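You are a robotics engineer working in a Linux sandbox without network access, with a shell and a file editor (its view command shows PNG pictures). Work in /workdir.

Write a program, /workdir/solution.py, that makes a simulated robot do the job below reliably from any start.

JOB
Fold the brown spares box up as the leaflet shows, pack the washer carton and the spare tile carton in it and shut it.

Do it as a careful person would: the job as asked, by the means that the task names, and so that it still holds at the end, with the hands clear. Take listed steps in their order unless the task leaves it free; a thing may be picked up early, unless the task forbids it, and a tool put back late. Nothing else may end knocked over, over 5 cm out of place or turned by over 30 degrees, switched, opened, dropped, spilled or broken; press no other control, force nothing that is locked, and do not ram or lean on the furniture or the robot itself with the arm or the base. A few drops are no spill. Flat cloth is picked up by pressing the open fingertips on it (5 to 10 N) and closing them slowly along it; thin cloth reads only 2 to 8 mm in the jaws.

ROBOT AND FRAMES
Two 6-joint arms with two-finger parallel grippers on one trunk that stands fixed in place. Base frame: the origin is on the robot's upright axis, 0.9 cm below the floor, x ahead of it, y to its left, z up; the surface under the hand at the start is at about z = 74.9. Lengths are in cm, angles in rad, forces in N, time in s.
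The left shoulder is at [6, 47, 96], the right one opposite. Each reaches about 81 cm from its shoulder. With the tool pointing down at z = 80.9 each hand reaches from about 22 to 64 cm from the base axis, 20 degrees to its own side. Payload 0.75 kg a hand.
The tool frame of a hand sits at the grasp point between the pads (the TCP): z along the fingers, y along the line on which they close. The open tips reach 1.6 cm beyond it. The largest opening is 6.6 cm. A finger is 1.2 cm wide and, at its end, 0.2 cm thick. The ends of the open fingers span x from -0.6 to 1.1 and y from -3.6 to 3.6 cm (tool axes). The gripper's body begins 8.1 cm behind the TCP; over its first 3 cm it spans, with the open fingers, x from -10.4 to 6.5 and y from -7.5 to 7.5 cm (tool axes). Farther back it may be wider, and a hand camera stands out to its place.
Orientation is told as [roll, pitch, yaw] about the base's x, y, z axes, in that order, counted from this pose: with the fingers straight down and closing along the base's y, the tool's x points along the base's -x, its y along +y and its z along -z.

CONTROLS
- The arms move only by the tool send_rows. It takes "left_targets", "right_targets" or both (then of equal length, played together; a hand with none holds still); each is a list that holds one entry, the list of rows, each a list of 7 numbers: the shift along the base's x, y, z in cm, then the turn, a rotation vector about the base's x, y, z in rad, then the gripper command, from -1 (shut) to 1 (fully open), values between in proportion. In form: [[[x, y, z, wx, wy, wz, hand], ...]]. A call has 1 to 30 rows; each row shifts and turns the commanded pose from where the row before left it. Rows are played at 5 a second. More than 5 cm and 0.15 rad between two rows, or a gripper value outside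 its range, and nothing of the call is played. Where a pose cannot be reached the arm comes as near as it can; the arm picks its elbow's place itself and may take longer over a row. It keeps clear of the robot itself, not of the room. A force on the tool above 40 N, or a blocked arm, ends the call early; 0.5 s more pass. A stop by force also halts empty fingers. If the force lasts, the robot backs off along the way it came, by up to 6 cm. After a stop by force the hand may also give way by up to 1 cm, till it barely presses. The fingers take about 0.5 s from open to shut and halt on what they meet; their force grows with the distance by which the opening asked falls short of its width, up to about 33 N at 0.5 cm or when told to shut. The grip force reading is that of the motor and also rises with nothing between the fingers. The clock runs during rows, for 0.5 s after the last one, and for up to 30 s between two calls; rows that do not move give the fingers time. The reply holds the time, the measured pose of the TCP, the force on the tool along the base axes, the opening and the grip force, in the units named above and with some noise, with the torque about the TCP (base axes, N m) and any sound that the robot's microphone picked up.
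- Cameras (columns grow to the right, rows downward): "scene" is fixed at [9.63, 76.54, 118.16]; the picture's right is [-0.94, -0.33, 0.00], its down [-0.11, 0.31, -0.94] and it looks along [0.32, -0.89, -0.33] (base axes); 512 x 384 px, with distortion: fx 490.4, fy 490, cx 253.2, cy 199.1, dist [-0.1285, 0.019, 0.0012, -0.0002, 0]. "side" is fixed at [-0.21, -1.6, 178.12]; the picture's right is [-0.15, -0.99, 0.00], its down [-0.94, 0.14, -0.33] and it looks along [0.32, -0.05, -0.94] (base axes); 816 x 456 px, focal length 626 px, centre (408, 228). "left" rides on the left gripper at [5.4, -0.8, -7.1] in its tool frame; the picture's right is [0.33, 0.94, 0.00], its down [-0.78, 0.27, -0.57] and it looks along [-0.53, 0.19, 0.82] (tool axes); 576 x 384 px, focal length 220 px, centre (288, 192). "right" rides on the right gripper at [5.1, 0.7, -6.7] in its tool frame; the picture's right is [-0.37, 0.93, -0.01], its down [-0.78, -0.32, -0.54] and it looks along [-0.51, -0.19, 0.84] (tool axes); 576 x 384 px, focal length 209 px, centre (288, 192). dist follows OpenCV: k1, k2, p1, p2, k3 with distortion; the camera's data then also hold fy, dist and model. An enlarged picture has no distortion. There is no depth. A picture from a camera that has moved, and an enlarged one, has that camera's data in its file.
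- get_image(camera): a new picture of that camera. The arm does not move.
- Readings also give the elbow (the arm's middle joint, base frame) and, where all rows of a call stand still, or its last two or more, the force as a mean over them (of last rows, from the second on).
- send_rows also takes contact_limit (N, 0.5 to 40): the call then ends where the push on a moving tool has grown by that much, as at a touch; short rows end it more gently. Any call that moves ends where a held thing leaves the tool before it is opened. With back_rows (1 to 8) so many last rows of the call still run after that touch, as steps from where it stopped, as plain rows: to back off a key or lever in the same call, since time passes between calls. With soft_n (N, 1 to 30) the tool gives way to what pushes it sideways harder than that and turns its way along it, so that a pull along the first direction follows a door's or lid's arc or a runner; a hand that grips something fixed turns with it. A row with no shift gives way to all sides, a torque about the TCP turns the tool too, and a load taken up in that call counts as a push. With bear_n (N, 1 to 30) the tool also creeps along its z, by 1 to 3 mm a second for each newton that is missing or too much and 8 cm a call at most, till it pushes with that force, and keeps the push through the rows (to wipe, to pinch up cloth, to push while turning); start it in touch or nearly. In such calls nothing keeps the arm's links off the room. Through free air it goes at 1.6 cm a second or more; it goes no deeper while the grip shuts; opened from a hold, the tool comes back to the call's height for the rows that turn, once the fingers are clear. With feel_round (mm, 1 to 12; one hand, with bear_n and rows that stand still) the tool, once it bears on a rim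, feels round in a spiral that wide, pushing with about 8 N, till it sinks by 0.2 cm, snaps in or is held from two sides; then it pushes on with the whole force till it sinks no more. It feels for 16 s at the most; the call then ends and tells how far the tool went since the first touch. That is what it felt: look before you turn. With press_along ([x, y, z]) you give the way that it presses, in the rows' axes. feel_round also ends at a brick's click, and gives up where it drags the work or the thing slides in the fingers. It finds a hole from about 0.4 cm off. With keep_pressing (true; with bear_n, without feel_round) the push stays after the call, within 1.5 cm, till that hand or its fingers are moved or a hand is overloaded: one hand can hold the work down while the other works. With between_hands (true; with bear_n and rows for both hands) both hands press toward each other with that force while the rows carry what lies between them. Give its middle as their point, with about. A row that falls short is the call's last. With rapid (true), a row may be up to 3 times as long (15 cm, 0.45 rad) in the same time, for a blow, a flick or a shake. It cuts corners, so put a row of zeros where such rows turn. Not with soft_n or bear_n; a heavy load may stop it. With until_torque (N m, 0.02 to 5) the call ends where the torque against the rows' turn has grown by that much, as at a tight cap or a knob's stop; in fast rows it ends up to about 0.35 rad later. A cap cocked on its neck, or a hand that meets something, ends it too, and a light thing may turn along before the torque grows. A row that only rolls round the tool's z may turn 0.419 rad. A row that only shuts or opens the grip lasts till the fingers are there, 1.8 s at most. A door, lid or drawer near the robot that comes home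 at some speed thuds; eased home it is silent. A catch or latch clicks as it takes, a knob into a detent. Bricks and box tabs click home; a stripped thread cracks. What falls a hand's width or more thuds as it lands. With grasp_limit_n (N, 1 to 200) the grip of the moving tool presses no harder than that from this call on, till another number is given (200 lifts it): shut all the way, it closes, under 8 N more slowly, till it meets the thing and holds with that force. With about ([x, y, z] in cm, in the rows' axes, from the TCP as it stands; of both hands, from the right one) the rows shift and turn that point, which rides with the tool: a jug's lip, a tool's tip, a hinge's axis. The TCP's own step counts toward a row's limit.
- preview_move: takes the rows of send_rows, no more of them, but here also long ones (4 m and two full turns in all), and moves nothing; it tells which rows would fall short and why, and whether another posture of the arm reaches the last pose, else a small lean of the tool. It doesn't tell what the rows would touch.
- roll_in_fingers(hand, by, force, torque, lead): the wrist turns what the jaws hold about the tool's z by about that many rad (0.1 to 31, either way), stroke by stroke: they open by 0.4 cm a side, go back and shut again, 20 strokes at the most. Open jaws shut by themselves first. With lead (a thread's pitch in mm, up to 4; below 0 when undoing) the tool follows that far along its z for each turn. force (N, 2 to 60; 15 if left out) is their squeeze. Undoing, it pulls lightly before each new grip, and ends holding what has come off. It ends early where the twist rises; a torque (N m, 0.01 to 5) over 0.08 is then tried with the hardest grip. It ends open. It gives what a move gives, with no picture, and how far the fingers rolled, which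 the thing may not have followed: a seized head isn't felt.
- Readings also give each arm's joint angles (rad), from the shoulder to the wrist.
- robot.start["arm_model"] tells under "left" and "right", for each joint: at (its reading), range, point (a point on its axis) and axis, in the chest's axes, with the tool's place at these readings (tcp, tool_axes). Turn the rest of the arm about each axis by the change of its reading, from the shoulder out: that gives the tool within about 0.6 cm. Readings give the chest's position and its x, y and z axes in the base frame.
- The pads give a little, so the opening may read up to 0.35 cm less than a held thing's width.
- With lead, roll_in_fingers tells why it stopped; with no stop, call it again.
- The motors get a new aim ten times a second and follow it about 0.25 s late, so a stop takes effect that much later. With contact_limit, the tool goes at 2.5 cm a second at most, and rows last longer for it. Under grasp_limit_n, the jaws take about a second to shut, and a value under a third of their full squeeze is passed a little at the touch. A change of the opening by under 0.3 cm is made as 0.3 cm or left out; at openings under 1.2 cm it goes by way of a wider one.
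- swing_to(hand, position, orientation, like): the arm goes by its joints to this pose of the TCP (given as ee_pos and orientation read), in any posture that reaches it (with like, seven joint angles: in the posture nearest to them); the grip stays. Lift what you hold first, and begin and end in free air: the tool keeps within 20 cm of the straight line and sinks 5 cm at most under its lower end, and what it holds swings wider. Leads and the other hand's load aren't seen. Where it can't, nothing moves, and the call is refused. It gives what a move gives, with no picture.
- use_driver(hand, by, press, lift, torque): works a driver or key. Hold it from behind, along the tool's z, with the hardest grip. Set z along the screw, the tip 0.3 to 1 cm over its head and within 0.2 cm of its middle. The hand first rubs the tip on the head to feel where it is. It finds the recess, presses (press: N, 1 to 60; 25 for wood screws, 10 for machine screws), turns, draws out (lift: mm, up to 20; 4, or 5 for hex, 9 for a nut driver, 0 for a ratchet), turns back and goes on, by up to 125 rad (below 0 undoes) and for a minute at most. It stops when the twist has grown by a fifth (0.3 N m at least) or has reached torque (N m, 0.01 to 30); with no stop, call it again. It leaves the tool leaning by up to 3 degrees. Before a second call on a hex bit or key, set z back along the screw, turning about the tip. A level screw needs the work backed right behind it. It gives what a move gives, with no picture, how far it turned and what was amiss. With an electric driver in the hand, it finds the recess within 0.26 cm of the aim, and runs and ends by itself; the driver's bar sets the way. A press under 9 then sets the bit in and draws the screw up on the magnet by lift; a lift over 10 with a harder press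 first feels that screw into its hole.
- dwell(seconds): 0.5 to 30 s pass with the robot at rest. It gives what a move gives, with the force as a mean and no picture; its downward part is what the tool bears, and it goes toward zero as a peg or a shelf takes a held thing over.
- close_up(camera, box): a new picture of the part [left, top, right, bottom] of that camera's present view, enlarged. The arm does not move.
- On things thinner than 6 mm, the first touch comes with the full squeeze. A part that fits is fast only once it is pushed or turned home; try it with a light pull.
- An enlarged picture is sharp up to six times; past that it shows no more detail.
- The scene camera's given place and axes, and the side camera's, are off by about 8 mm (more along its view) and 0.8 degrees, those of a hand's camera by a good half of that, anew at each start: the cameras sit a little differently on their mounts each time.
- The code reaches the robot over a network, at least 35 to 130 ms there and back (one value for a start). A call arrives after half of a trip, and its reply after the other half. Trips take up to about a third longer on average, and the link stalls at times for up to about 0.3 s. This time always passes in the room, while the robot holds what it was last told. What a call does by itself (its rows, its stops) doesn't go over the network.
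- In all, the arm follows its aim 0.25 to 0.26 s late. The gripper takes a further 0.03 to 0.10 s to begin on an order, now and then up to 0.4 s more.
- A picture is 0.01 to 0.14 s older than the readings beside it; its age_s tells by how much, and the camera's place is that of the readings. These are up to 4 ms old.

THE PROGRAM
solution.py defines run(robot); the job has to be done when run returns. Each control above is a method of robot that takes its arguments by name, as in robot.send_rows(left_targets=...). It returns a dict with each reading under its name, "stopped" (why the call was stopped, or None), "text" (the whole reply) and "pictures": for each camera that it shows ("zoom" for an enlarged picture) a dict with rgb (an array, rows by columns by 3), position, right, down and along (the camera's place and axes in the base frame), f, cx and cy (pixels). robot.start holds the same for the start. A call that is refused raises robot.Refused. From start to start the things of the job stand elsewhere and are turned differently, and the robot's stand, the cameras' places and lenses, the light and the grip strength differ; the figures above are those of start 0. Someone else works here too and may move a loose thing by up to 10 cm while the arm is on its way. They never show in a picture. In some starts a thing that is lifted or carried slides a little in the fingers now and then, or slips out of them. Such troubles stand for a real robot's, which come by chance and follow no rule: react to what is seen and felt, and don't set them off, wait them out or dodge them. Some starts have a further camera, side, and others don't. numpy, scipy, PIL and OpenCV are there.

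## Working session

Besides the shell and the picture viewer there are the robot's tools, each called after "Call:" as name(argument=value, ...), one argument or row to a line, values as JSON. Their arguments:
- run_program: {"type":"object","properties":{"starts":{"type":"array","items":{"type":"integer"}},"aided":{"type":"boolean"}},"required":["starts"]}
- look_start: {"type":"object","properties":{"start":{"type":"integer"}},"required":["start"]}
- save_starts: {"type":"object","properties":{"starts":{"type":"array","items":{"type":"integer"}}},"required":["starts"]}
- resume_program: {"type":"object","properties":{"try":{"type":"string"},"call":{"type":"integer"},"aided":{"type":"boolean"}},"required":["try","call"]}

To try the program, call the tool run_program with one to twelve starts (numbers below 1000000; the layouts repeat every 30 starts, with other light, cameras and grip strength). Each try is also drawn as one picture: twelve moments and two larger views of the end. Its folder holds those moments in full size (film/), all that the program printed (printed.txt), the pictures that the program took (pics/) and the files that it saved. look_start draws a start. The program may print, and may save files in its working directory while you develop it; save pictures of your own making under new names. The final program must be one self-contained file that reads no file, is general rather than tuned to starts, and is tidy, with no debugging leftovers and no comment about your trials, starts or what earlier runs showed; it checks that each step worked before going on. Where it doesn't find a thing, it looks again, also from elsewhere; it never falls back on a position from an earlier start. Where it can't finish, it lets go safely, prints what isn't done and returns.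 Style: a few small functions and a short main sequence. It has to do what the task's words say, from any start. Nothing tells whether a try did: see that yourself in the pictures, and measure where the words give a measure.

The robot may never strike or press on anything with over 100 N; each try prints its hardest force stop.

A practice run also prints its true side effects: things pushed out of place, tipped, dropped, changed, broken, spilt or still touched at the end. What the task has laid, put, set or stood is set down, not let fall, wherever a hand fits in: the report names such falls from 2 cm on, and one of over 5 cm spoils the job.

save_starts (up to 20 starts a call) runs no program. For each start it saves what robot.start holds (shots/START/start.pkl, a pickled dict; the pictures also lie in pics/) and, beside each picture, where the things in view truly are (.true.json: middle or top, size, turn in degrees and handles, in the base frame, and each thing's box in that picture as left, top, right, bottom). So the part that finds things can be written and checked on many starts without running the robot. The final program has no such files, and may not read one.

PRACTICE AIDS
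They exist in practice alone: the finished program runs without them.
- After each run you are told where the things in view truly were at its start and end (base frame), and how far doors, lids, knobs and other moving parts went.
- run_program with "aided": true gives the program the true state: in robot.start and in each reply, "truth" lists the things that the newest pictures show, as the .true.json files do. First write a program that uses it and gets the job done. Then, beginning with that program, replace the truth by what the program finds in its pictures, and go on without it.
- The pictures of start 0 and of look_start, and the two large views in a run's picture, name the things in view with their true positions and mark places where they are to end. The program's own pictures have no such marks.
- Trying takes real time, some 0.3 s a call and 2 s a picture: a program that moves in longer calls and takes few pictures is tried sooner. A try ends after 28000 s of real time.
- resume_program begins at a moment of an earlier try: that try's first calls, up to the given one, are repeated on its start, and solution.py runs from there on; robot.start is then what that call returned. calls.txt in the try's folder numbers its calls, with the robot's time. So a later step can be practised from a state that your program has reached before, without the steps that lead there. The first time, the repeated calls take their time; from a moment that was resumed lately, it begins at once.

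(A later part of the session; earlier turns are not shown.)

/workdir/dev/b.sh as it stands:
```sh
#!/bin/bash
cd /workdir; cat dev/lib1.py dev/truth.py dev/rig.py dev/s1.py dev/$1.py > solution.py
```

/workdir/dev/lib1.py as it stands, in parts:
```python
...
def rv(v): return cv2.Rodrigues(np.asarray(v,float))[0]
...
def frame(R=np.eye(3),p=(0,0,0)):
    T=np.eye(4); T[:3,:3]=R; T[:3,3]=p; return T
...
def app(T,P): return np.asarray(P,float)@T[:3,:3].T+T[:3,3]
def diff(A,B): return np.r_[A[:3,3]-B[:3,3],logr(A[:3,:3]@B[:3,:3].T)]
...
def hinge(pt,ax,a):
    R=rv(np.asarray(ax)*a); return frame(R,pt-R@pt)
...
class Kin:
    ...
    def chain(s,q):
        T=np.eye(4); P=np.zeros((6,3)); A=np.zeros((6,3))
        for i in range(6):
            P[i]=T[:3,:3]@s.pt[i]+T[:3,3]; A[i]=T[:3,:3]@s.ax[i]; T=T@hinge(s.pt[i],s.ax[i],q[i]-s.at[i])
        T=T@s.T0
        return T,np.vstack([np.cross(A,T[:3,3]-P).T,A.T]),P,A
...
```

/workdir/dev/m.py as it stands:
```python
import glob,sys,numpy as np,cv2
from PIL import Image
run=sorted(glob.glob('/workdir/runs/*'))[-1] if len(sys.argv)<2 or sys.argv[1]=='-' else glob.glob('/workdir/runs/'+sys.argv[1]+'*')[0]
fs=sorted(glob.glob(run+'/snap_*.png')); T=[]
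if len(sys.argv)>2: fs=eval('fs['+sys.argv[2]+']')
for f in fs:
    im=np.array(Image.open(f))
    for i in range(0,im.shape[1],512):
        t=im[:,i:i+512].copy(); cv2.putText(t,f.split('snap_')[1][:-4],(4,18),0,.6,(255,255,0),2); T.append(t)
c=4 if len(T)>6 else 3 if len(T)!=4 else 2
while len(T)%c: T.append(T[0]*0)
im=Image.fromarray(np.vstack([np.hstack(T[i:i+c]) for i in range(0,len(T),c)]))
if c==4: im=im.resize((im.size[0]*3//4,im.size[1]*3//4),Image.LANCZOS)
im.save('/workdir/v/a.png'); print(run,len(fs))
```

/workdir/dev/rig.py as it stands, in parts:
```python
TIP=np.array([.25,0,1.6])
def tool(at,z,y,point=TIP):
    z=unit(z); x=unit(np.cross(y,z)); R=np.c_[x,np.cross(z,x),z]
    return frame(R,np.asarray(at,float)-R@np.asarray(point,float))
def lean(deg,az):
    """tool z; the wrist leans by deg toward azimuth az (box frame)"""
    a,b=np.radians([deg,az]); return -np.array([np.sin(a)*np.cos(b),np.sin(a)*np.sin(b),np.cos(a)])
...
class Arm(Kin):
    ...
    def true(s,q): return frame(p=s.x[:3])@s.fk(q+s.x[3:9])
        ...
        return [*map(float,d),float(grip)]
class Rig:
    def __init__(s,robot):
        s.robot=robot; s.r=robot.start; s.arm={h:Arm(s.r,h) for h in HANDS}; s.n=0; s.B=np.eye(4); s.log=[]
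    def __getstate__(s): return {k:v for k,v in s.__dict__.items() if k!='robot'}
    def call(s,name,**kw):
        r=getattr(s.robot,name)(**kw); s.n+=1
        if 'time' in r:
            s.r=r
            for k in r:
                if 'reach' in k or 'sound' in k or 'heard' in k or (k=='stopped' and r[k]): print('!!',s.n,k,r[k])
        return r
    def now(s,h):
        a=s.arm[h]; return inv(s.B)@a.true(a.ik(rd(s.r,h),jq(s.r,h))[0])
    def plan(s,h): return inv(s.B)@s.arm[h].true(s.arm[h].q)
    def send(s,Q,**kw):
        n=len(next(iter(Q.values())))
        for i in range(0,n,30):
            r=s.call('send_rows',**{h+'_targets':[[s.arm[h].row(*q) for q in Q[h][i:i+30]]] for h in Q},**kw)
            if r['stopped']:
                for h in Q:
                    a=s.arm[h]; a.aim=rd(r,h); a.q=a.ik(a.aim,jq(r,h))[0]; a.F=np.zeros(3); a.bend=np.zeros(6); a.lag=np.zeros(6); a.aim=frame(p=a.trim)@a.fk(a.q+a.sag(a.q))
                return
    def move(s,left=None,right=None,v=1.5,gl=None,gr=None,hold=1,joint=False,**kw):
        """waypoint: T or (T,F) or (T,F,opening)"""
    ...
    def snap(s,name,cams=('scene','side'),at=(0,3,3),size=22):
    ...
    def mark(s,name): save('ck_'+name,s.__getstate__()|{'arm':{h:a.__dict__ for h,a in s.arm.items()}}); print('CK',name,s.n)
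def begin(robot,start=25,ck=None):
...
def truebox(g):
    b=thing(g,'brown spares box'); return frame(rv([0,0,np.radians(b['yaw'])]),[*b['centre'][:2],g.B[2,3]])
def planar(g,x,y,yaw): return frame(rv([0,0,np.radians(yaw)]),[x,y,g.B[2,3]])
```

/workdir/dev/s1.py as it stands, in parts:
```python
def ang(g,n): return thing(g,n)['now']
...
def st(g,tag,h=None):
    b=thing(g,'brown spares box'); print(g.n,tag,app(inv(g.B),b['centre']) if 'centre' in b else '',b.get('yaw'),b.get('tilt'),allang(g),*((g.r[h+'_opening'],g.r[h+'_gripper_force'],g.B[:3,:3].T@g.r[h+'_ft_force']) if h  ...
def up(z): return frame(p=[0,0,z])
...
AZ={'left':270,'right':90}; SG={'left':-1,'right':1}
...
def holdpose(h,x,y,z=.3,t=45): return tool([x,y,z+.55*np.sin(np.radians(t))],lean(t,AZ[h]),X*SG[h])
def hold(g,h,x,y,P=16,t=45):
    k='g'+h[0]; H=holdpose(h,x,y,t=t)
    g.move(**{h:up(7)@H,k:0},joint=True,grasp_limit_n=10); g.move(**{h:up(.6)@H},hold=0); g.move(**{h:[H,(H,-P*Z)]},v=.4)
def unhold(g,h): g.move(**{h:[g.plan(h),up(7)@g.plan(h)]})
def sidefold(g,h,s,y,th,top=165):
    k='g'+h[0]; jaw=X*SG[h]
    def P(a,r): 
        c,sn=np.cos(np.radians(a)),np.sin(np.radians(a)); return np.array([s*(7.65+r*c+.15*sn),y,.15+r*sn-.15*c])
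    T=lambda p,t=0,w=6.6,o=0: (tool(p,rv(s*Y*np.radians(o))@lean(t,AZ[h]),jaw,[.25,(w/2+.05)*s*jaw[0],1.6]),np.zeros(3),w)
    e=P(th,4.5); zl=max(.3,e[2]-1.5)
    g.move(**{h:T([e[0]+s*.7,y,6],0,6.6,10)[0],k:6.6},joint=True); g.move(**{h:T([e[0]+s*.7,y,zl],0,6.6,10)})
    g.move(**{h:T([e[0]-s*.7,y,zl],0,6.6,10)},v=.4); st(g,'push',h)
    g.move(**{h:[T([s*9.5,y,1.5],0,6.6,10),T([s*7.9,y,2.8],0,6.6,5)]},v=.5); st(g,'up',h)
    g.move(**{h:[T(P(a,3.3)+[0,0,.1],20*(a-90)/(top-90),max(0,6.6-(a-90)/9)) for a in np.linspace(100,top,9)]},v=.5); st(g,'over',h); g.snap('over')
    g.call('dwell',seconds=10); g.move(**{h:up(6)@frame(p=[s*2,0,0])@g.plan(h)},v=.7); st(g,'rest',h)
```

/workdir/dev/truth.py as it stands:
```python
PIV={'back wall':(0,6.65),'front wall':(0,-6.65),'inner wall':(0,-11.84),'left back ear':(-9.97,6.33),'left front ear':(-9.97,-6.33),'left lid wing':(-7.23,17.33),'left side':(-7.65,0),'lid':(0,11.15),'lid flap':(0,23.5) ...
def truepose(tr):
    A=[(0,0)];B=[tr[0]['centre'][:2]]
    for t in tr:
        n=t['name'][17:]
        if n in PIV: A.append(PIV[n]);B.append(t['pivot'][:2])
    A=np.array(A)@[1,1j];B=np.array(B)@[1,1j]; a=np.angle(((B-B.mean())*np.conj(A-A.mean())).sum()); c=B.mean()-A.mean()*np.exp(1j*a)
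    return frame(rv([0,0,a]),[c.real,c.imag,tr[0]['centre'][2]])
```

```bash
cd /workdir; python3 - <<'E'
s=open('dev/s1.py').read()
a=s.index("def sidefold")
s=s[:a]+'''def sidefold(g,h,s,y,th,top=165):
    k='g'+h[0]; jaw=X*SG[h]; g.arm[h].trim=np.array([0,0,.23])
    rad=lambda a:np.array([s*np.cos(np.radians(a)),0,np.sin(np.radians(a))])
    P=lambda a,r: np.array([s*7.65,y,.15])+r*rad(a)+.15*rad(a-90)
    T=lambda p,F=np.zeros(3),t=0,w=6.6,o=0: (tool(p,rv(s*Y*np.radians(o))@lean(t,AZ[h]),jaw,[.25,(w/2+.05)*s*jaw[0],1.6]),F,w)
    e=P(th,4.5); zl=max(.1,e[2]-1.8); o=4
    g.move(**{h:T([e[0]+s*.7,y,6],o=o)[0],k:6.6},joint=True); g.move(**{h:T([e[0]+s*.7,y,zl],o=o)})
    g.move(**{h:T([e[0],y,zl],-4*rad(th),o=o)},v=.4); st(g,'push',h)
    for A in(np.linspace(th,45,5)[1:],(55,65,75,85)):
        g.move(**{h:[T(P(a,4.5)-[0,0,min(1.8,e[2]-zl+(a-th)/60)],-rad(a)*np.interp(a,[30,70],[4,0])+rad(a+90)*1.55*np.radians(a),o=o) for a in A]},v=.5); st(g,'up',h); print(app(g.now(h),TIP)-app(g.plan(h),TIP))
    for A in((100,110,120,130),np.linspace(140,top,4)):
        g.move(**{h:[T(P(a,3.),rad(a+90)*2.2*np.radians(a),20*(a-90)/(top-90),max(0,6.6-(a-90)/9)) for a in A]},v=.5); st(g,'over',h); print(app(g.now(h),TIP)-app(g.plan(h),TIP))
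    g.snap('over'); g.call('dwell',seconds=10); g.move(**{h:up(6)@frame(p=[s*2,0,0])@g.plan(h)},v=.7); st(g,'rest',h)
'''
open('dev/s1.py','w').write(s)
E
cat > dev/e14.py <<'E'
def run(robot):
    g=begin(robot,ck='035_start25/ck_c')
    hold(g,'right',0,4.5,22); sidefold(g,'left',-1,-3,13); unhold(g,'right'); g.mark('d')
    g.move(right=up(8)@holdpose('right',0,14),joint=True); g.B=truebox(g)
    hold(g,'left',0,-4.5,22); sidefold(g,'right',1,3,ang(g,'right side'),175); unhold(g,'left'); g.mark('e')
E
dev/b.sh e14
```

```text
(no output)
```

Call:
resume_program(
  try="035_start25",
  call=97,
  aided=true,
)

```text
start 25: the program ran to its end; ended at 335 s after 34 calls; force stops 0; side effects: none; picture: runs/037_start25/film.png
truly, at the start (base frame, cm): brown spares box middle [33.1, -1.1, 73.2], turned -98.0 degrees; washer carton middle [30.9, 19.5, 74.0], turned 36.0 degrees; brown spares box inside top [33.2, -1.1, 73.3], turned -98.0 degrees; spare tile carton middle [42.1, 13.7, 74.0], turned 139.0 degrees; brown spares box right side middle [31.6, -10.9, 73.2], turned to -0.0 degrees (shut 90.0, open 0.0); brown spares box back wall middle [41.9, -2.4, 73.2], turned to -0.0 degrees (shut 90.0, open 0.0); brown spares box right back ear middle [40.4, -12.1, 73.2], turned to 0.0 degrees (shut 90.0, open 0.0); brown spares box front wall middle [24.2, 0.3, 73.2], turned to -0.0 degrees (shut 90.0, open 0.0); brown spares box right front ear middle [22.5, -9.5, 73.2], turned to -0.0 degrees (shut 90.0, open 0.0); brown spares box wall top middle [21.7, 0.6, 73.2], turned to -0.0 degrees (shut 90.0, open 0.0); brown spares box left side middle [34.5, 8.8, 73.2], turned to -0.0 degrees (shut 90.0, open 0.0); brown spares box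 left back ear middle [43.3, 7.4, 73.2], turned to 0.0 degrees (shut 90.0, open 0.0); brown spares box lid middle [50.2, -3.6, 73.2], turned to -0.0 degrees (shut 90.0, open 0.0); brown spares box right lid wing middle [49.2, -12.4, 73.2], turned to 0.0 degrees (shut 90.0, open 0.0); brown spares box inner wall middle [19.2, 1.0, 73.2], turned to 0.0 degrees (shut 90.0, open 0.0); leaflet middle [62.8, 29.7, 86.3], turned -92.0 degrees
truly, at the end (base frame, cm): brown spares box middle [36.1, 2.2, 73.2], turned -176.0 degrees; washer carton middle [29.8, 30.1, 74.0], turned -1.0 degrees; brown spares box inside top [36.1, 2.0, 73.3], turned -176.0 degrees; spare tile carton middle [40.8, 30.2, 74.0], turned -180.0 degrees; brown spares box right side middle [27.0, 1.5, 74.9], turned to 49.5 degrees (shut 90.0, open 0.0); brown spares box right back ear middle [27.7, -7.4, 74.9], turned to -0.0 degrees (shut 90.0, open 0.0); brown spares box front wall middle [35.4, 11.1, 73.2], turned to 0.1 degrees (shut 90.0, open 0.0); brown spares box wall top middle [35.2, 13.7, 73.2], turned to -0.0 degrees (shut 90.0, open 0.0); brown spares box right front ear middle [26.3, 10.6, 74.9], turned to -0.0 degrees (shut 90.0, open 0.0); brown spares box back wall middle [36.8, -6.7, 73.2], turned to -0.0 degrees (shut 90.0, open 0.0); brown spares box inner wall middle [35.0, 16.2, 73.2], turned to -0.0 degrees (shut 90.0, open 0.0); brown spares box left front ear middle [45.2, 12.1, 73.5], turned to 0.1 degrees (shut 90.0, open 0.0); brown spares box left side middle [46.0, 3.0, 73.5], turned to 7.9 degrees (shut 90.0, open 0.0); brown spares box right lid wing middle [28.6, -16.1, 73.2], turned to 0.0 degrees (shut 90.0, open 0.0); brown spares box lid middle [37.5, -15.1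, 73.2], turned to 0.0 degrees (shut 90.0, open 0.0); brown spares box left back ear middle [46.6, -5.9, 73.5], turned to 0.2 degrees (shut 90.0, open 0.0)
truly, parts that move: brown spares box right side turns from 90 (shut) to 0 (open) degrees: -0 at the start, -0 to 96.7 on the way, 49.5 at the end; brown spares box back wall turns from 90 (shut) to 0 (open) degrees: -0 at the start, -0 to 0.1 on the way, -0 at the end; brown spares box right back ear turns from 90 (shut) to 0 (open) degrees: 0 at the start, 0 to 0 on the way, -0 at the end; brown spares box front wall turns from 90 (shut) to 0 (open) degrees: -0 at the start, -0 to 0.1 on the way, 0.1 at the end; brown spares box right front ear turns from 90 (shut) to 0 (open) degrees: -0 at the start, -0 to -0 on the way, -0 at the end; brown spares box wall top turns from 90 (shut) to 0 (open) degrees: -0 at the start, -0 to -0 on the way, -0 at the end; brown spares box left side turns from 90 (shut) to 0 (open) degrees: -0 at the start, -0 to 13 on the way, 7.9 at the end; brown spares box left back ear turns from 90 (shut) to 0 (open) degrees: 0 at the start, 0 to 0.2 on the way, 0.2 at the end
104 push [-1.33  1.    0.15] -177.0 0 RS=32 6.6 0.1 [-6.74  3.98  1.5 ]
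105 up [-1.33  1.    0.15] -177.0 0 LS=8 RS=32 6.6 0.0 [-3.58  3.26 -2.4 ]
[ 0.95  0.13 -0.44]
106 up [-1.33  1.    0.15] -177.0 0 LS=8 RS=32 6.6 0.1 [-5.4   5.89 -2.5 ]
[ 0.29 -0.08 -0.33]
107 over [-1.14  0.88  0.15] -177.0 0 LS=8 RS=32 3.7 0.1 [-3.91  4.28 -2.  ]
[ 0.72 -0.37 -0.65]
108 over [-1.14  0.88  0.15] -177.0 0 LS=8 RS=32 0.0 0.1 [-1.96  2.14 -0.4 ]
[ 0.76 -0.39 -0.6 ]
112 rest [-1.14  0.88  0.15] -177.0 0 LS=8 RS=32 0.0 0.0 [ 0.13 -1.01 -2.5 ]
CK d 113
122 push [-0.01 -0.1   0.15] -177.0 0 LS=8 RS=32 6.6 0.0 [4.87 4.95 2.3 ]
123 up [-0.01 -0.1   0.15] -177.0 0 LS=8 RS=40 6.6 0.1 [ 2.32  0.38 -2.5 ]
[-0.08  0.22 -0.27]
124 up [-0.01 -0.1   0.15] -177.0 0 LS=8 RS=77 6.6 0.0 [6.45 6.57 1.4 ]
[ 0.32  0.07 -0.  ]
125 over [-0.01 -0.1   0.15] -177.0 0 LS=8 RS=97 4.73 2.6 [ 2.4  -3.83  0.2 ]
[ 0.34  0.09 -0.1 ]
126 over [-0.11 -0.19  0.15] -176.0 0 LS=8 RS=92 2.77 8.3 [ 5.76  2.9  12.9 ]
[ 1.49 -0.11 -0.06]
130 rest [-0.11 -0.19  0.15] -175.0 0 LS=8 RS=50 0.0 17.9 [-3.66 -3.01 -1.2 ]
CK e 131
```

```bash
cd /workdir; sed -i 's|,max(0,6.6-(a-90)/9))|)|' dev/s1.py; cat > dev/e14.py <<'E'
def run(robot):
    g=begin(robot,ck='035_start25/ck_c'); g.arm['right'].trim=np.array([0,0,.23]); g.move(up(3)@g.plan('left')); st(g,'0')
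    hold(g,'right',0,4.5,22); st(g,'hold','right'); print(app(g.now('right'),TIP)); g.B=truebox(g); sidefold(g,'left',-1,-3,13); unhold(g,'right'); g.mark('d'); st(g,'un')
    g.move(right=up(8)@holdpose('right',0,14),joint=True); g.B=truebox(g)
    hold(g,'left',0,-4.5,22); st(g,'hold','left'); print(app(g.now('left'),TIP)); g.B=truebox(g); sidefold(g,'right',1,3,ang(g,'right side'),175); unhold(g,'left'); g.mark('e')
E
dev/b.sh e14
```

```text
(no output)
```

Call:
resume_program(
  try="035_start25",
  call=97,
  aided=true,
)

```text
start 25: the program ran to its end; ended at 337 s after 35 calls; force stops 0; side effects: none; picture: runs/038_start25/film.png
truly, at the start (base frame, cm): brown spares box middle [33.1, -1.1, 73.2], turned -98.0 degrees; washer carton middle [30.9, 19.5, 74.0], turned 36.0 degrees; brown spares box inside top [33.2, -1.1, 73.3], turned -98.0 degrees; spare tile carton middle [42.1, 13.7, 74.0], turned 139.0 degrees; brown spares box right side middle [31.6, -10.9, 73.2], turned to -0.0 degrees (shut 90.0, open 0.0); brown spares box back wall middle [41.9, -2.4, 73.2], turned to -0.0 degrees (shut 90.0, open 0.0); brown spares box right back ear middle [40.4, -12.1, 73.2], turned to 0.0 degrees (shut 90.0, open 0.0); brown spares box front wall middle [24.2, 0.3, 73.2], turned to -0.0 degrees (shut 90.0, open 0.0); brown spares box right front ear middle [22.5, -9.5, 73.2], turned to -0.0 degrees (shut 90.0, open 0.0); brown spares box wall top middle [21.7, 0.6, 73.2], turned to -0.0 degrees (shut 90.0, open 0.0); brown spares box left side middle [34.5, 8.8, 73.2], turned to -0.0 degrees (shut 90.0, open 0.0); brown spares box left back ear middle [43.3, 7.4, 73.2], turned to 0.0 degrees (shut 90.0, open 0.0);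 brown spares box lid middle [50.2, -3.6, 73.2], turned to -0.0 degrees (shut 90.0, open 0.0); brown spares box right lid wing middle [49.2, -12.4, 73.2], turned to 0.0 degrees (shut 90.0, open 0.0); brown spares box inner wall middle [19.2, 1.0, 73.2], turned to 0.0 degrees (shut 90.0, open 0.0); leaflet middle [62.8, 29.7, 86.3], turned -92.0 degrees
truly, at the end (base frame, cm): brown spares box middle [34.0, 3.1, 73.2], turned -174.0 degrees; washer carton middle [29.8, 30.1, 74.0], turned -1.0 degrees; brown spares box inside top [34.0, 2.9, 73.3], turned -174.0 degrees; spare tile carton middle [40.8, 30.2, 74.0], turned -180.0 degrees; brown spares box right side middle [26.1, 2.2, 75.4], turned to 82.2 degrees (shut 90.0, open 0.0); brown spares box front wall middle [33.0, 12.0, 73.2], turned to 0.0 degrees (shut 90.0, open 0.0); brown spares box right back ear middle [27.1, -6.6, 75.4], turned to -1.1 degrees (shut 90.0, open 0.0); brown spares box wall top middle [32.8, 14.6, 73.2], turned to -0.0 degrees (shut 90.0, open 0.0); brown spares box right front ear middle [25.1, 11.3, 75.4], turned to -1.1 degrees (shut 90.0, open 0.0); brown spares box back wall middle [35.0, -5.8, 73.2], turned to -0.0 degrees (shut 90.0, open 0.0); brown spares box left front ear middle [41.1, 13.1, 75.4], turned to -1.3 degrees (shut 90.0, open 0.0); brown spares box left side middle [42.0, 4.0, 75.4], turned to 80.3 degrees (shut 90.0, open 0.0); brown spares box inner wall middle [32.5, 17.1, 73.2], turned to -0.0 degrees (shut 90.0, open 0.0); brown spares box left back ear middle [43.0, -4.8, 75.4], turned to -1.3 degrees (shut 90.0, open 0.0); brown spares box lid middle [35.9, -14.1, 73.2], turned to 0.0 degrees (shut 90.0, open 0.0); brown spares box right lid wing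 middle [27.1, -15.4, 73.2], turned to 0.0 degrees (shut 90.0, open 0.0)
truly, parts that move: brown spares box right side turns from 90 (shut) to 0 (open) degrees: -0 at the start, -0 to 138.6 on the way, 82.2 at the end; brown spares box back wall turns from 90 (shut) to 0 (open) degrees: -0 at the start, -0 to 0.1 on the way, -0 at the end; brown spares box right back ear turns from 90 (shut) to 0 (open) degrees: 0 at the start, -8.6 to 0 on the way, -1.1 at the end; brown spares box front wall turns from 90 (shut) to 0 (open) degrees: -0 at the start, -0 to 0.1 on the way, 0 at the end; brown spares box right front ear turns from 90 (shut) to 0 (open) degrees: -0 at the start, -8.7 to -0 on the way, -1.1 at the end; brown spares box wall top turns from 90 (shut) to 0 (open) degrees: -0 at the start, -0 to -0 on the way, -0 at the end; brown spares box left side turns from 90 (shut) to 0 (open) degrees: -0 at the start, -0 to 135.4 on the way, 80.3 at the end; brown spares box left back ear turns from 90 (shut) to 0 (open) degrees: 0 at the start, -2.2 to 0.2 on the way, -1.3 at the end
98 0 [0.   0.   0.15] -176.0 0 LS=13
101 hold [0.   0.   0.15] -176.0 0 LS=13 RS=32 0.0 20.0 [ 1.75 -0.82 37.5 ]
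[-0.34  3.02  3.71]
105 push [ 0.1  -0.01  0.15] -176.0 0 LS=14 RS=32 6.6 0.1 [-9.3   6.06 -1.9 ]
106 up [ 0.29 -0.12  0.15] -175.0 0 LS=32 RS=32 6.6 0.0 [-8.64  5.42 -3.  ]
[-0.21 -0.47 -0.47]
107 up [ 0.39 -0.13  0.15] -175.0 0 LS=69 RS=32 6.6 0.0 [-7.94  3.96 -0.2 ]
[-0.7  -0.52  0.05]
108 over [ 0.68 -0.25  0.15] -174.0 0 LS=102 RS=32 6.6 0.0 [-6.93  2.69  2.2 ]
[-0.69 -0.75  0.12]
109 over [ 0.68 -0.25  0.15] -174.0 0 LBE=-1 LFE=-1 LS=135 RS=32 6.6 0.1 [-4.69 -1.08  7.9 ]
[-0.77 -0.35  0.67]
113 rest [ 0.78 -0.26  0.15] -174.0 0 LBE=-1 LFE=-1 LS=80 RS=32 6.6 0.0 [ 0.01  0.2  -3.2 ]
CK d 114
114 un [ 0.78 -0.36  0.15] -174.0 0 LBE=-1 LFE=-1 LS=80 RS=32
119 hold [-0.   -0.    0.15] -174.0 0 LBE=-1 LFE=-1 LS=80 RS=32 0.0 25.2 [-3.39  6.99 16.1 ]
[-0.07 -4.71  0.63]
!! 122 right hand out of reach, approached as far as the arm can row 4 (row 4: the arm would meet the robot's body; short by 1.2 cm and 0.0 rad)
123 push [-0.   -0.    0.15] -174.0 0 LBE=-1 LFE=-1 LS=80 RS=33 6.6 0.0 [6.89 5.31 3.6 ]
124 up [-0.   -0.    0.15] -174.0 0 LBE=-1 LFE=-1 LS=80 RS=42 6.6 0.0 [ 4.04  2.09 -1.  ]
[0.07 0.23 1.02]
125 up [-0.   -0.    0.15] -174.0 0 LBE=-1 LFE=-1 LS=80 RS=84 6.6 0.1 [5.78 4.32 0.1 ]
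[0.03 0.1  1.21]
126 over [-0.   -0.    0.15] -174.0 0 LBE=-1 LFE=-1 LS=80 RS=93 6.6 0.0 [ 4.84 -5.64 -0.3 ]
[ 1.77 -0.76  0.91]
127 over [-0.   -0.    0.15] -174.0 0 LBE=-1 LFE=-1 LS=80 RBE=-6 RFE=-6 RS=138 6.6 0.1 [ 2.7  -2.09 10.2 ]
[ 1.1  -0.62  1.56]
131 rest [-0.   -0.    0.15] -174.0 0 LBE=-1 LFE=-1 LS=80 RBE=-1 RFE=-1 RS=82 6.6 0.1 [-3.13 -3.99 -2.  ]
CK e 132
```

```bash
cd /workdir; python3 dev/m.py
```

```text
/workdir/runs/038_start25 2
```

View /workdir/v/a.png

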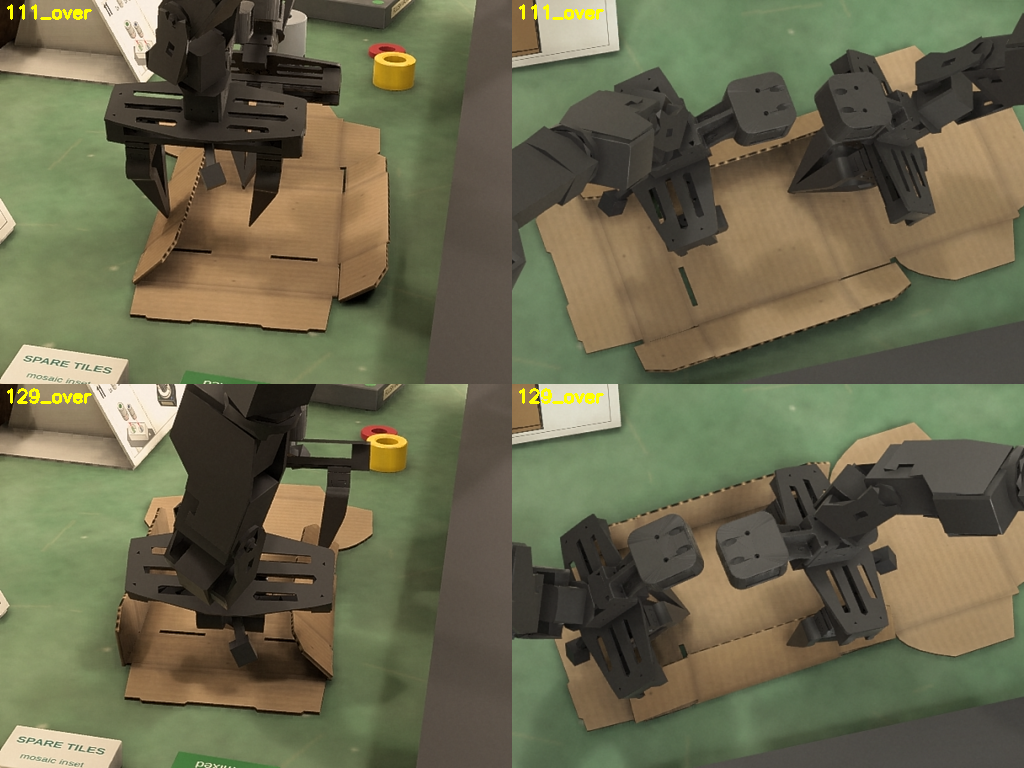

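```bash
cd /workdir; python3 - <<'E'
s=open('dev/rig.py').read()
s=s.replace("""        n=len(next(iter(Q.values())))
""","""        n=len(next(iter(Q.values()))); worst=9
        for i in range(n):
            A,Bb=[balls(s.arm[h],*(Q[h][i][:2] if h in Q else (s.arm[h].q,s.arm[h].grip))) for h in HANDS]
            D=np.linalg.norm(A[:,None,:3]-Bb[None,:,:3],axis=2)-A[:,None,3]-Bb[None,:,3]
            if D.min()<worst: worst=D.min(); wh=(i,n,np.unravel_index(D.argmin(),D.shape))
        if worst<.5: print('NEAR',s.n+1,round(worst,1),wh)
""")
s=s.replace("class Rig:","""def balls(a,q,grip):
    w=(grip+1)*1.65; S=[(x,y,-9.6,1.7) for x,y in((0,6.2),(0,-6.2),(1.5,3.5),(-1.5,3.5),(1.5,-3.5),(-1.5,-3.5),(2.2,0),(-2.2,0))]
    S+=[(5.4,0,-7.4,1.4),(-8,0,-11.8,3),(-4,0,-14,2),(0,0,-13,3),(0,0,-17,3),(0,0,-20,3.5)]
    S+=[(.25+k*.12*b,sg*(w+.1+.135*b),1.6-b,.4+.12*b) for b in(.3,1.5,3,4.5,6,7.5) for sg in(1,-1) for k in(1,-1)]
    S=np.array(S); T,_,P,_=a.chain(q); F=np.linspace(P[3],P[4],4)
    return np.r_[np.c_[app(a.true(q),S[:,:3]),S[:,3]],np.c_[F,[3]*4]]
class Rig:""")
open('dev/rig.py','w').write(s)
E
cat >> dev/s1.py <<'E'
def home(g,*hs):
    for h in hs: g.arm[h].trim=np.array([0,0,.23])
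    g.move(**{h:up(8)@holdpose(h,0,SG[h]*13,t=30) for h in hs},joint=True)
def ear(g,h,s,top=160):
    f=SG[h]; k='g'+h[0]; jaw=X*f
    rad=lambda a:np.array([-s*np.sin(np.radians(a)),f*np.cos(np.radians(a)),0])
    T=lambda a,o=1.0,F=0:(tool(np.array([s*8.,f*6.33,3.4])+4.2*rad(a)+o*rad(a-90),lean(15,AZ[h]),jaw,[.25,0,0]),F*rad(a+90))
    g.move(**{h:up(4.5)@T(0,2.2)[0],k:0},joint=True); g.move(**{h:T(0,2.2)})
    for A in(range(0,91,15),np.linspace(105,top,5)):
        g.move(**{h:[T(a,1.,a/80) for a in A]},v=.7); st(g,'ear',h); print(app(g.now(h),TIP)-app(g.plan(h),TIP))
    g.snap('ear',('scene',),size=14); g.call('dwell',seconds=10); g.move(**{h:[T(a) for a in(140,120,100)]+[up(4.5)@T(100)[0]]},v=.8); st(g,'rest',h)
E
cat > dev/e14.py <<'E'
def run(robot):
    g=begin(robot,ck='038_start25/ck_e'); home(g,*HANDS); g.B=truebox(g)
    hold(g,'left',0,-3,12); ear(g,'right',1); ear(g,'right',-1,175); unhold(g,'left'); home(g,*HANDS)
    hold(g,'right',0,2,12); ear(g,'left',1); ear(g,'left',-1,175); unhold(g,'right'); home(g,*HANDS); g.snap('a'); g.mark('f')
E
dev/b.sh e14
```

```text
(no output)
```

Call:
resume_program(
  try="038_start25",
  call=132,
  aided=true,
)

```text
start 25: the program ran to its end; ended at 482 s after 41 calls; force stops 0; side effects: none; picture: runs/039_start25/film.png
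truly, at the start (base frame, cm): brown spares box middle [33.1, -1.1, 73.2], turned -98.0 degrees; washer carton middle [30.9, 19.5, 74.0], turned 36.0 degrees; brown spares box inside top [33.2, -1.1, 73.3], turned -98.0 degrees; spare tile carton middle [42.1, 13.7, 74.0], turned 139.0 degrees; brown spares box right side middle [31.6, -10.9, 73.2], turned to -0.0 degrees (shut 90.0, open 0.0); brown spares box back wall middle [41.9, -2.4, 73.2], turned to -0.0 degrees (shut 90.0, open 0.0); brown spares box right back ear middle [40.4, -12.1, 73.2], turned to 0.0 degrees (shut 90.0, open 0.0); brown spares box front wall middle [24.2, 0.3, 73.2], turned to -0.0 degrees (shut 90.0, open 0.0); brown spares box right front ear middle [22.5, -9.5, 73.2], turned to -0.0 degrees (shut 90.0, open 0.0); brown spares box wall top middle [21.7, 0.6, 73.2], turned to -0.0 degrees (shut 90.0, open 0.0); brown spares box left side middle [34.5, 8.8, 73.2], turned to -0.0 degrees (shut 90.0, open 0.0); brown spares box left back ear middle [43.3, 7.4, 73.2], turned to 0.0 degrees (shut 90.0, open 0.0); brown spares box lid middle [50.2, -3.6, 73.2], turned to -0.0 degrees (shut 90.0, open 0.0); brown spares box right lid wing middle [49.2, -12.4, 73.2], turned to 0.0 degrees (shut 90.0, open 0.0); brown spares box inner wall middle [19.2, 1.0, 73.2], turned to 0.0 degrees (shut 90.0, open 0.0); leaflet middle [62.8, 29.7, 86.3], turned -92.0 degrees
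truly, at the end (base frame, cm): brown spares box middle [35.9, 3.0, 73.2], turned 178.0 degrees; washer carton middle [29.8, 30.1, 74.0], turned -1.0 degrees; brown spares box inside top [35.9, 2.8, 73.3], turned 178.0 degrees; spare tile carton middle [40.8, 30.2, 74.0], turned -180.0 degrees; brown spares box right front ear middle [28.3, 12.4, 75.4], turned to 0.5 degrees (shut 90.0, open 0.0); brown spares box inner wall middle [36.3, 17.1, 73.2], turned to 0.7 degrees (shut 90.0, open 0.0); brown spares box wall top middle [36.3, 14.5, 73.2], turned to 0.0 degrees (shut 90.0, open 0.0); brown spares box lid middle [35.4, -14.3, 73.2], turned to 0.0 degrees (shut 90.0, open 0.0); brown spares box back wall middle [35.6, -5.9, 73.2], turned to -0.0 degrees (shut 90.0, open 0.0); brown spares box front wall middle [36.2, 11.9, 73.2], turned to 0.0 degrees (shut 90.0, open 0.0); brown spares box left back ear middle [41.9, -3.5, 76.2], turned to 89.9 degrees (shut 90.0, open 0.0); brown spares box right back ear middle [27.7, -5.6, 75.4], turned to 1.0 degrees (shut 90.0, open 0.0); brown spares box right lid wing middle [26.5, -14.3, 73.2], turned to 0.1 degrees (shut 90.0, open 0.0); brown spares box left lid wing middle [44.2, -14.9, 73.2], turned to 0.3 degrees (shut 90.0, open 0.0); brown spares box left front ear middle [44.8, 11.9, 75.2], turned to -1.2 degrees (shut 90.0, open 0.0); brown spares box lid flap middle [35.1, -22.3, 73.2], turned to 0.0 degrees (shut 90.0, open 0.0)
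truly, parts that move: brown spares box right side turns from 90 (shut) to 0 (open) degrees: -0 at the start, -0 to 138.6 on the way, 82.2 at the end; brown spares box back wall turns from 90 (shut) to 0 (open) degrees: -0 at the start, -0 to 0.7 on the way, -0 at the end; brown spares box right back ear turns from 90 (shut) to 0 (open) degrees: 0 at the start, -8.6 to 1 on the way, 1 at the end; brown spares box front wall turns from 90 (shut) to 0 (open) degrees: -0 at the start, -2.6 to 1 on the way, 0 at the end; brown spares box right front ear turns from 90 (shut) to 0 (open) degrees: -0 at the start, -8.7 to 5.4 on the way, 0.5 at the end; brown spares box wall top turns from 90 (shut) to 0 (open) degrees: -0 at the start, -0 to 0.7 on the way, 0 at the end; brown spares box left side turns from 90 (shut) to 0 (open) degrees: -0 at the start, -0 to 135.4 on the way, 66.7 at the end; brown spares box left back ear turns from 90 (shut) to 0 (open) degrees: 0 at the start, -2.2 to 151 on the way, 89.9 at the end
139 ear [-0.44 -0.36  0.15] -171.0 0 FW=1 LBE=-1 LFE=-1 LS=80 RFE=-1 RS=134 0.0 26.2 [3.97 3.3  2.1 ]
[ 0.39 -0.27  1.38]
140 ear [-0.44 -0.36  0.15] -171.0 0 FW=1 LBE=-1 LFE=-1 LS=80 RBE=1 RFE=-1 RS=108 0.0 26.1 [2.83 5.84 2.  ]
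[ 0.73 -0.27  1.29]
143 rest [-0.54 -0.35  0.15] -170.0 0 FW=1 LBE=-1 LFE=-1 LS=80 RBE=1 RFE=-1 RS=82 0.0 25.7 [ 0.85 -0.49 -1.9 ]
146 ear [-0.54 -0.35  0.15] -170.0 0 FW=1 LBE=85 LFE=-1 LS=80 RBE=1 RFE=-1 RS=82 0.0 26.1 [2.76 4.23 1.1 ]
[-0.05 -0.02  1.32]
147 ear [-0.54 -0.35  0.15] -170.0 0 FW=1 LBE=151 LFE=-1 LS=66 RBE=1 RFE=-1 RS=82 0.0 25.4 [2.29 2.68 1.  ]
[-0.6   0.34  1.6 ]
150 rest [-0.54 -0.35  0.15] -170.0 0 FW=1 LBE=90 LFE=-1 LS=67 RBE=1 RFE=-1 RS=82 0.0 25.7 [-0.84 -0.31 -2.3 ]
!! 157 left hand out of reach, approached as far as the arm can row 3 (row 3: the arm would meet the robot's body; short by 0.4 cm and 0.0 rad)
158 ear [-1.47  0.36  0.15] -177.0 1 BW=1 FW=-3 IW=1 LBE=90 LFE=-1 LS=67 RFE=5 RS=123 WT=1 0.0 25.6 [ 6.09 -6.17  3.2 ]
[0.8  0.12 0.42]
NEAR 159 0.4 (7, 11, (np.int64(9), np.int64(9)))
159 ear [-1.57  0.37  0.15] -177.0 0 IW=1 LBE=90 LFE=-1 LS=67 RBE=1 RS=102 0.0 25.2 [ 2.05 -3.43  1.4 ]
[0.55 0.21 0.5 ]
NEAR 162 0.4 (1, 13, (np.int64(9), np.int64(9)))
162 rest [-1.97  0.41  0.15] 178.0 0 IW=1 LBE=90 LFE=-1 LS=67 RBE=1 RS=82 0.0 25.2 [ 0.04  0.4  -2.3 ]
165 ear [-1.87  0.4   0.15] 178.0 0 IW=1 LBE=90 LFE=-1 LS=67 RBE=1 RS=82 0.0 25.5 [ 1.42 -2.76  2.8 ]
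[0.17 0.13 0.57]
NEAR 166 0.4 (5, 11, (np.int64(9), np.int64(9)))
166 ear [-1.87  0.4   0.15] 178.0 0 IW=1 LBE=90 LFE=-1 LS=67 RBE=1 RS=82 0.0 25.6 [ 3.3  -3.97  2.3 ]
[-0.82 -0.19  0.67]
NEAR 169 0.4 (3, 15, (np.int64(9), np.int64(9)))
169 rest [-1.88  0.3   0.15] 178.0 0 IW=1 LBE=90 LFE=-1 LS=67 RBE=1 RS=82 0.0 25.3 [-0.65  0.47 -2.  ]
CK f 173
```

```bash
cd /workdir; python3 - <<'E'
s=open('dev/rig.py').read()
s=s.replace("""            if r['stopped']:
""","""            for h in Q:
                if any(k.startswith(h) and 'reach' in k for k in r): s.arm[h].lost=True
            if r['stopped']:
""")
open('dev/rig.py','w').write(s)
s=open('dev/s1.py').read()
a=s.index("def home")
s=s[:a]+'''def home(g,*hs):
    for h in hs: g.arm[h].trim=np.array([0,0,.23])
    g.move(**{h:up(8)@holdpose(h,0,SG[h]*13,t=30) for h in hs},joint=True)
    for h in hs:
        a=g.arm[h]; e=diff(g.B@g.now(h),g.B@g.plan(h))
        if np.linalg.norm(e[:3])>.35: print('resync',h,e); a.aim=frame(p=e[:3])@a.aim
def ear(g,h,s,top=160):
    f=SG[h]; k='g'+h[0]; jaw=X*f; r=4.1-.25*f; O=[.25,1.6*s*f,1.6]
    rad=lambda a:np.array([-s*np.sin(np.radians(a)),f*np.cos(np.radians(a)),0])
    def T(a,o=0,F=0):
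        n=rad(a-90); l=.3*n*[s*n[0]<0,1,0]+[0,.05*f,0]
        return tool(np.array([s*7.8,f*6.33,1.])+r*rad(a)+(o+.15+.1*abs(n[0])+.55*abs(n[1]))*n+[0,0,.6*abs(n[1])],-Z-l,jaw,O),-F*n
    g.move(**{h:up(4.5)@T(0,1.6)[0],k:3},joint=True,grasp_limit_n=200); g.move(**{h:T(0,1.6)})
    for A in((0,15,30,45),(60,75,90),np.linspace(105,top,5)):
        g.move(**{h:[T(a,0,a/60) for a in A]},v=.7); st(g,'ear',h); print(app(g.now(h),TIP)-app(g.plan(h),TIP))
    g.snap('ear',('scene',),size=14); g.call('dwell',seconds=10); g.move(**{h:[T(a) for a in(140,120,100)]+[T(85),up(4.5)@T(85)[0]]},v=.8); st(g,'rest',h)
'''
open('dev/s1.py','w').write(s)
E
cat > dev/e14.py <<'E'
def run(robot):
    g=begin(robot,ck='038_start25/ck_e'); home(g,*HANDS); g.B=truebox(g)
    G=tool([7.9,0,1.5],-Z,X); g.move(right=up(5)@G,joint=True,gr=4); g.move(right=G); g.move(gr=0,grasp_limit_n=12,hold=3); st(g,'grip','right')
    g.B=planar(g,36,1,-180); g.move(right=up(.2)@G,v=.5); g.move(right=G,gr=4); g.move(right=up(5)@G); home(g,'right'); st(g,'moved'); g.B=truebox(g); g.mark('e2')
    hold(g,'left',0,-9,16); ear(g,'right',1); ear(g,'right',-1); unhold(g,'left'); home(g,*HANDS); g.B=truebox(g)
    hold(g,'right',0,10,16); ear(g,'left',1); ear(g,'left',-1); unhold(g,'right'); home(g,*HANDS); g.snap('a'); g.mark('f')
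E
dev/b.sh e14
```

```text
(no output)
```

Call:
resume_program(
  try="038_start25",
  call=132,
  aided=true,
)

```text
start 25: the program ran to its end; ended at 520 s after 54 calls; force stops 0; side effects: none; picture: runs/040_start25/film.png
truly, at the start (base frame, cm): brown spares box middle [33.1, -1.1, 73.2], turned -98.0 degrees; washer carton middle [30.9, 19.5, 74.0], turned 36.0 degrees; brown spares box inside top [33.2, -1.1, 73.3], turned -98.0 degrees; spare tile carton middle [42.1, 13.7, 74.0], turned 139.0 degrees; brown spares box right side middle [31.6, -10.9, 73.2], turned to -0.0 degrees (shut 90.0, open 0.0); brown spares box back wall middle [41.9, -2.4, 73.2], turned to -0.0 degrees (shut 90.0, open 0.0); brown spares box right back ear middle [40.4, -12.1, 73.2], turned to 0.0 degrees (shut 90.0, open 0.0); brown spares box front wall middle [24.2, 0.3, 73.2], turned to -0.0 degrees (shut 90.0, open 0.0); brown spares box right front ear middle [22.5, -9.5, 73.2], turned to -0.0 degrees (shut 90.0, open 0.0); brown spares box wall top middle [21.7, 0.6, 73.2], turned to -0.0 degrees (shut 90.0, open 0.0); brown spares box left side middle [34.5, 8.8, 73.2], turned to -0.0 degrees (shut 90.0, open 0.0); brown spares box left back ear middle [43.3, 7.4, 73.2], turned to 0.0 degrees (shut 90.0, open 0.0); brown spares box lid middle [50.2, -3.6, 73.2], turned to -0.0 degrees (shut 90.0, open 0.0); brown spares box right lid wing middle [49.2, -12.4, 73.2], turned to 0.0 degrees (shut 90.0, open 0.0); brown spares box inner wall middle [19.2, 1.0, 73.2], turned to 0.0 degrees (shut 90.0, open 0.0); leaflet middle [62.8, 29.7, 86.3], turned -92.0 degrees
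truly, at the end (base frame, cm): brown spares box middle [35.4, 1.0, 73.2], turned -180.0 degrees; washer carton middle [29.8, 30.1, 74.0], turned -1.0 degrees; brown spares box inside top [35.4, 0.8, 73.3], turned -180.0 degrees; spare tile carton middle [40.8, 30.2, 74.0], turned -180.0 degrees; brown spares box inner wall middle [35.4, 15.1, 73.2], turned to 0.0 degrees (shut 90.0, open 0.0); brown spares box wall top middle [35.4, 12.5, 73.2], turned to 0.1 degrees (shut 90.0, open 0.0); brown spares box lid middle [35.5, -16.3, 73.2], turned to 0.1 degrees (shut 90.0, open 0.0); brown spares box front wall middle [35.4, 9.9, 73.2], turned to 0.0 degrees (shut 90.0, open 0.0); brown spares box back wall middle [35.5, -7.9, 73.2], turned to -0.0 degrees (shut 90.0, open 0.0); brown spares box left front ear middle [41.0, 7.0, 76.2], turned to 98.0 degrees (shut 90.0, open 0.0); brown spares box left back ear middle [41.4, -5.0, 76.1], turned to 96.6 degrees (shut 90.0, open 0.0); brown spares box right front ear middle [30.0, 6.8, 76.0], turned to 100.8 degrees (shut 90.0, open 0.0); brown spares box right back ear middle [29.8, -4.8, 75.9], turned to 102.6 degrees (shut 90.0, open 0.0); brown spares box right lid wing middle [26.7, -16.6, 73.2], turned to 0.0 degrees (shut 90.0, open 0.0); brown spares box left lid wing middle [44.4, -16.5, 73.2], turned to 0.3 degrees (shut 90.0, open 0.0); brown spares box lid flap middle [35.6, -24.3, 73.2], turned to 0.0 degrees (shut 90.0, open 0.0)
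truly, parts that move: brown spares box right side turns from 90 (shut) to 0 (open) degrees: -0 at the start, -0 to 90 on the way, 77.7 at the end; brown spares box back wall turns from 90 (shut) to 0 (open) degrees: -0 at the start, -0.7 to 1.1 on the way, -0 at the end; brown spares box right back ear turns from 90 (shut) to 0 (open) degrees: 0 at the start, -1.1 to 171.4 on the way, 102.6 at the end; brown spares box front wall turns from 90 (shut) to 0 (open) degrees: -0 at the start, -0 to 0.8 on the way, 0 at the end; brown spares box right front ear turns from 90 (shut) to 0 (open) degrees: -0 at the start, -1.1 to 168.4 on the way, 100.8 at the end; brown spares box wall top turns from 90 (shut) to 0 (open) degrees: -0 at the start, -0 to 0.1 on the way, 0.1 at the end; brown spares box left side turns from 90 (shut) to 0 (open) degrees: -0 at the start, -0 to 87.6 on the way, 72.5 at the end; brown spares box left back ear turns from 90 (shut) to 0 (open) degrees: 0 at the start, -1.3 to 161.6 on the way, 96.6 at the end
resync right [ 0.16 -0.12  1.16 -0.01  0.   -0.  ]
137 grip [0.41 0.06 0.15] -174.0 0 LBE=-1 LFE=-1 LS=80 RBE=-1 RFE=-1 RS=90 0.22 14.2 [-1.86 -1.41  2.5 ]
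142 moved [ 0.5  -0.    0.15] -180.0 0 LBE=-1 LFE=-1 RBE=-1 RFE=-1
CK e2 142
148 ear [0.   0.   0.25] -180.0 1 FW=1 LBE=-1 LFE=-1 LS=80 RBE=37 RFE=-1 RS=87 3.04 0.2 [-0.3 -2.5 -2.5]
[ 0.39 -0.1  -0.1 ]
149 ear [0.   0.   0.15] -180.0 0 BW=-1 LBE=-1 LFE=-1 LS=80 RBE=92 RFE=-1 RS=82 3.01 0.0 [2.6 4.3 1.3]
[ 0.13 -0.16  0.17]
150 ear [0.   0.   0.15] -180.0 0 LBE=-1 LFE=-1 LS=80 RBE=171 RFE=-1 RS=78 3.01 0.1 [2.3 4.9 2.1]
[ 0.79 -0.34  0.12]
153 rest [0.   0.   0.15] -180.0 0 LBE=-1 LFE=-1 LS=80 RBE=103 RFE=-1 RS=78 3.01 0.1 [ 0.2  0.1 -2.7]
156 ear [ 0.   -0.1   0.15] -180.0 1 FW=1 LBE=45 LFE=-1 LS=88 RBE=103 RFE=-1 RS=78 3.04 0.4 [-4.2 -3.1 -3.4]
[ 0.17  0.03 -0.16]
157 ear [ 0.   -0.1   0.15] -180.0 0 BW=-1 LBE=92 LFE=-1 LS=80 RBE=103 RFE=-1 RS=78 3.01 0.0 [2.1 3.6 1.2]
[ 0.23 -0.24  0.22]
158 ear [ 0.   -0.1   0.15] -180.0 0 LBE=162 LFE=-1 LS=71 RBE=103 RFE=-1 RS=78 3.01 0.0 [3.  4.3 0.5]
[-0.56  0.09  0.43]
161 rest [ 0.   -0.1   0.15] -180.0 0 LBE=97 LFE=-1 LS=71 RBE=103 RFE=-1 RS=78 3.01 0.1 [ 0.   0.2 -2.3]
169 ear [0.   0.1  0.25] -180.0 1 BW=1 LBE=97 LFE=-1 RBE=103 RFE=42 RS=87 3.01 0.0 [1.1 1.2 0.4]
[0.03 0.04 0.14]
170 ear [0.   0.1  0.15] -180.0 0 LBE=97 LFE=-1 RBE=103 RFE=90 RS=83 2.99 0.1 [ 1.3 -3.2  0. ]
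[-0.09  0.13  0.08]
171 ear [0.   0.1  0.15] -180.0 0 LBE=97 LS=71 RBE=103 RFE=168 RS=78 2.99 0.1 [ 1.9 -3.6  1.7]
[ 0.75  0.31 -0.01]
174 rest [0.   0.1  0.15] -180.0 0 LBE=97 LFE=-1 RBE=103 RFE=101 RS=78 2.99 0.1 [-0.7 -1.2 -2.1]
177 ear [0.1  0.1  0.25] -180.0 1 BW=1 LBE=97 LFE=40 LS=87 RBE=103 RFE=101 3.01 0.1 [-4.6  2.6 -1.8]
[-0.14 -0.15 -0.09]
178 ear [0.1  0.1  0.15] -180.0 0 LBE=97 LFE=90 LS=81 RBE=103 RFE=101 2.99 0.1 [ 2.  -2.5  1.3]
[-0.02  0.1   0.04]
179 ear [0.1  0.1  0.15] -180.0 0 LBE=97 LFE=164 LS=72 RBE=103 RFE=101 2.99 0.1 [ 3.  -4.7  1.3]
[-0.67 -0.22  0.23]
182 rest [0.1  0.1  0.15] -180.0 0 LBE=97 LFE=98 LS=72 RBE=103 RFE=101 2.99 0.0 [-0.  -0.4 -2.4]
CK f 186
```

```bash
cd /workdir; cat >> dev/s1.py <<'E'
def gripside(g,h,s,y,t=35,P=14):
    G=tool([s*7.65,y,1.6],lean(t,AZ[h]),X*SG[h]); k='g'+h[0]
    g.move(**{h:frame(p=[s*.5,0,5])@G,k:4},joint=True); g.move(**{h:frame(p=[s*.5,0,0])@G}); g.move(**{h:G,k:0},grasp_limit_n=18,hold=4); st(g,'grip',h); return G
def front(g):
    G=gripside(g,'right',1,.5)
    def T(y,z,t,w=0,F=(0,0)): return tool([0,y,z],lean(t,270),Y*JY,[.25,JY*w/2,1.6]),np.array([0,*F]),w
    JY=-1; tilt=lambda a:hinge(np.array([0,6.65,0]),-X,np.radians(a))@G
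    g.move(T(-18,7,42)[0],joint=True,gl=0,grasp_limit_n=200); g.move(right=[tilt(9),tilt(18)]); st(g,'tilt')
    g.move([T(-17.5,2,42),T(-13.5,1.2,42)]); g.snap('in',('scene',)); g.move(right=[tilt(9),G,(G,-14*Z)],v=.5); st(g,'down')
    g.move([T(-10,2.5,42,0,(1,1)),T(-7,3.5,42,0,(3,0))],v=.6); st(g,'up'); g.snap('up',('scene',),size=14); g.mark('up')
    g.move([T(-6.8,7.8,40,4.6,(2,0))],v=.6); st(g,'open','left')
    g.move([T(-4.7,7.3,35,4.6,(2,-1)),T(-3.3,5.8,30,4.4,(1,-2)),T(-3,4.85,25,4.2,(1,-2.5))],v=.5); st(g,'flat','left'); g.snap('flat',size=10,at=(0,-4,3))
    for w in(T(-3.3,3.3,12,3.6,(0,-2.5)),T(-4.35,2.1,0,2.45,(0,-2)),T(-5.2,1.5,0,1.6,(0,-1))): g.move(w,v=.4); st(g,'roll','left')
    g.snap('pre',('scene','left'),size=10,at=(0,-4,3))
    g.move(T(-5.8,1.4,0,1)[0],gl=0,hold=3); st(g,'click','left'); print(g.r['text'][-400:-150])
    g.move(gl=4); g.move(up(6)@g.plan('left')); st(g,'free'); g.snap('end',size=14)
E
cat > dev/e14.py <<'E'
def run(robot):
    g=begin(robot,ck='040_start25/ck_f'); g.B=truebox(g); front(g); g.mark('g')
E
dev/b.sh e14
```

```text
(no output)
```

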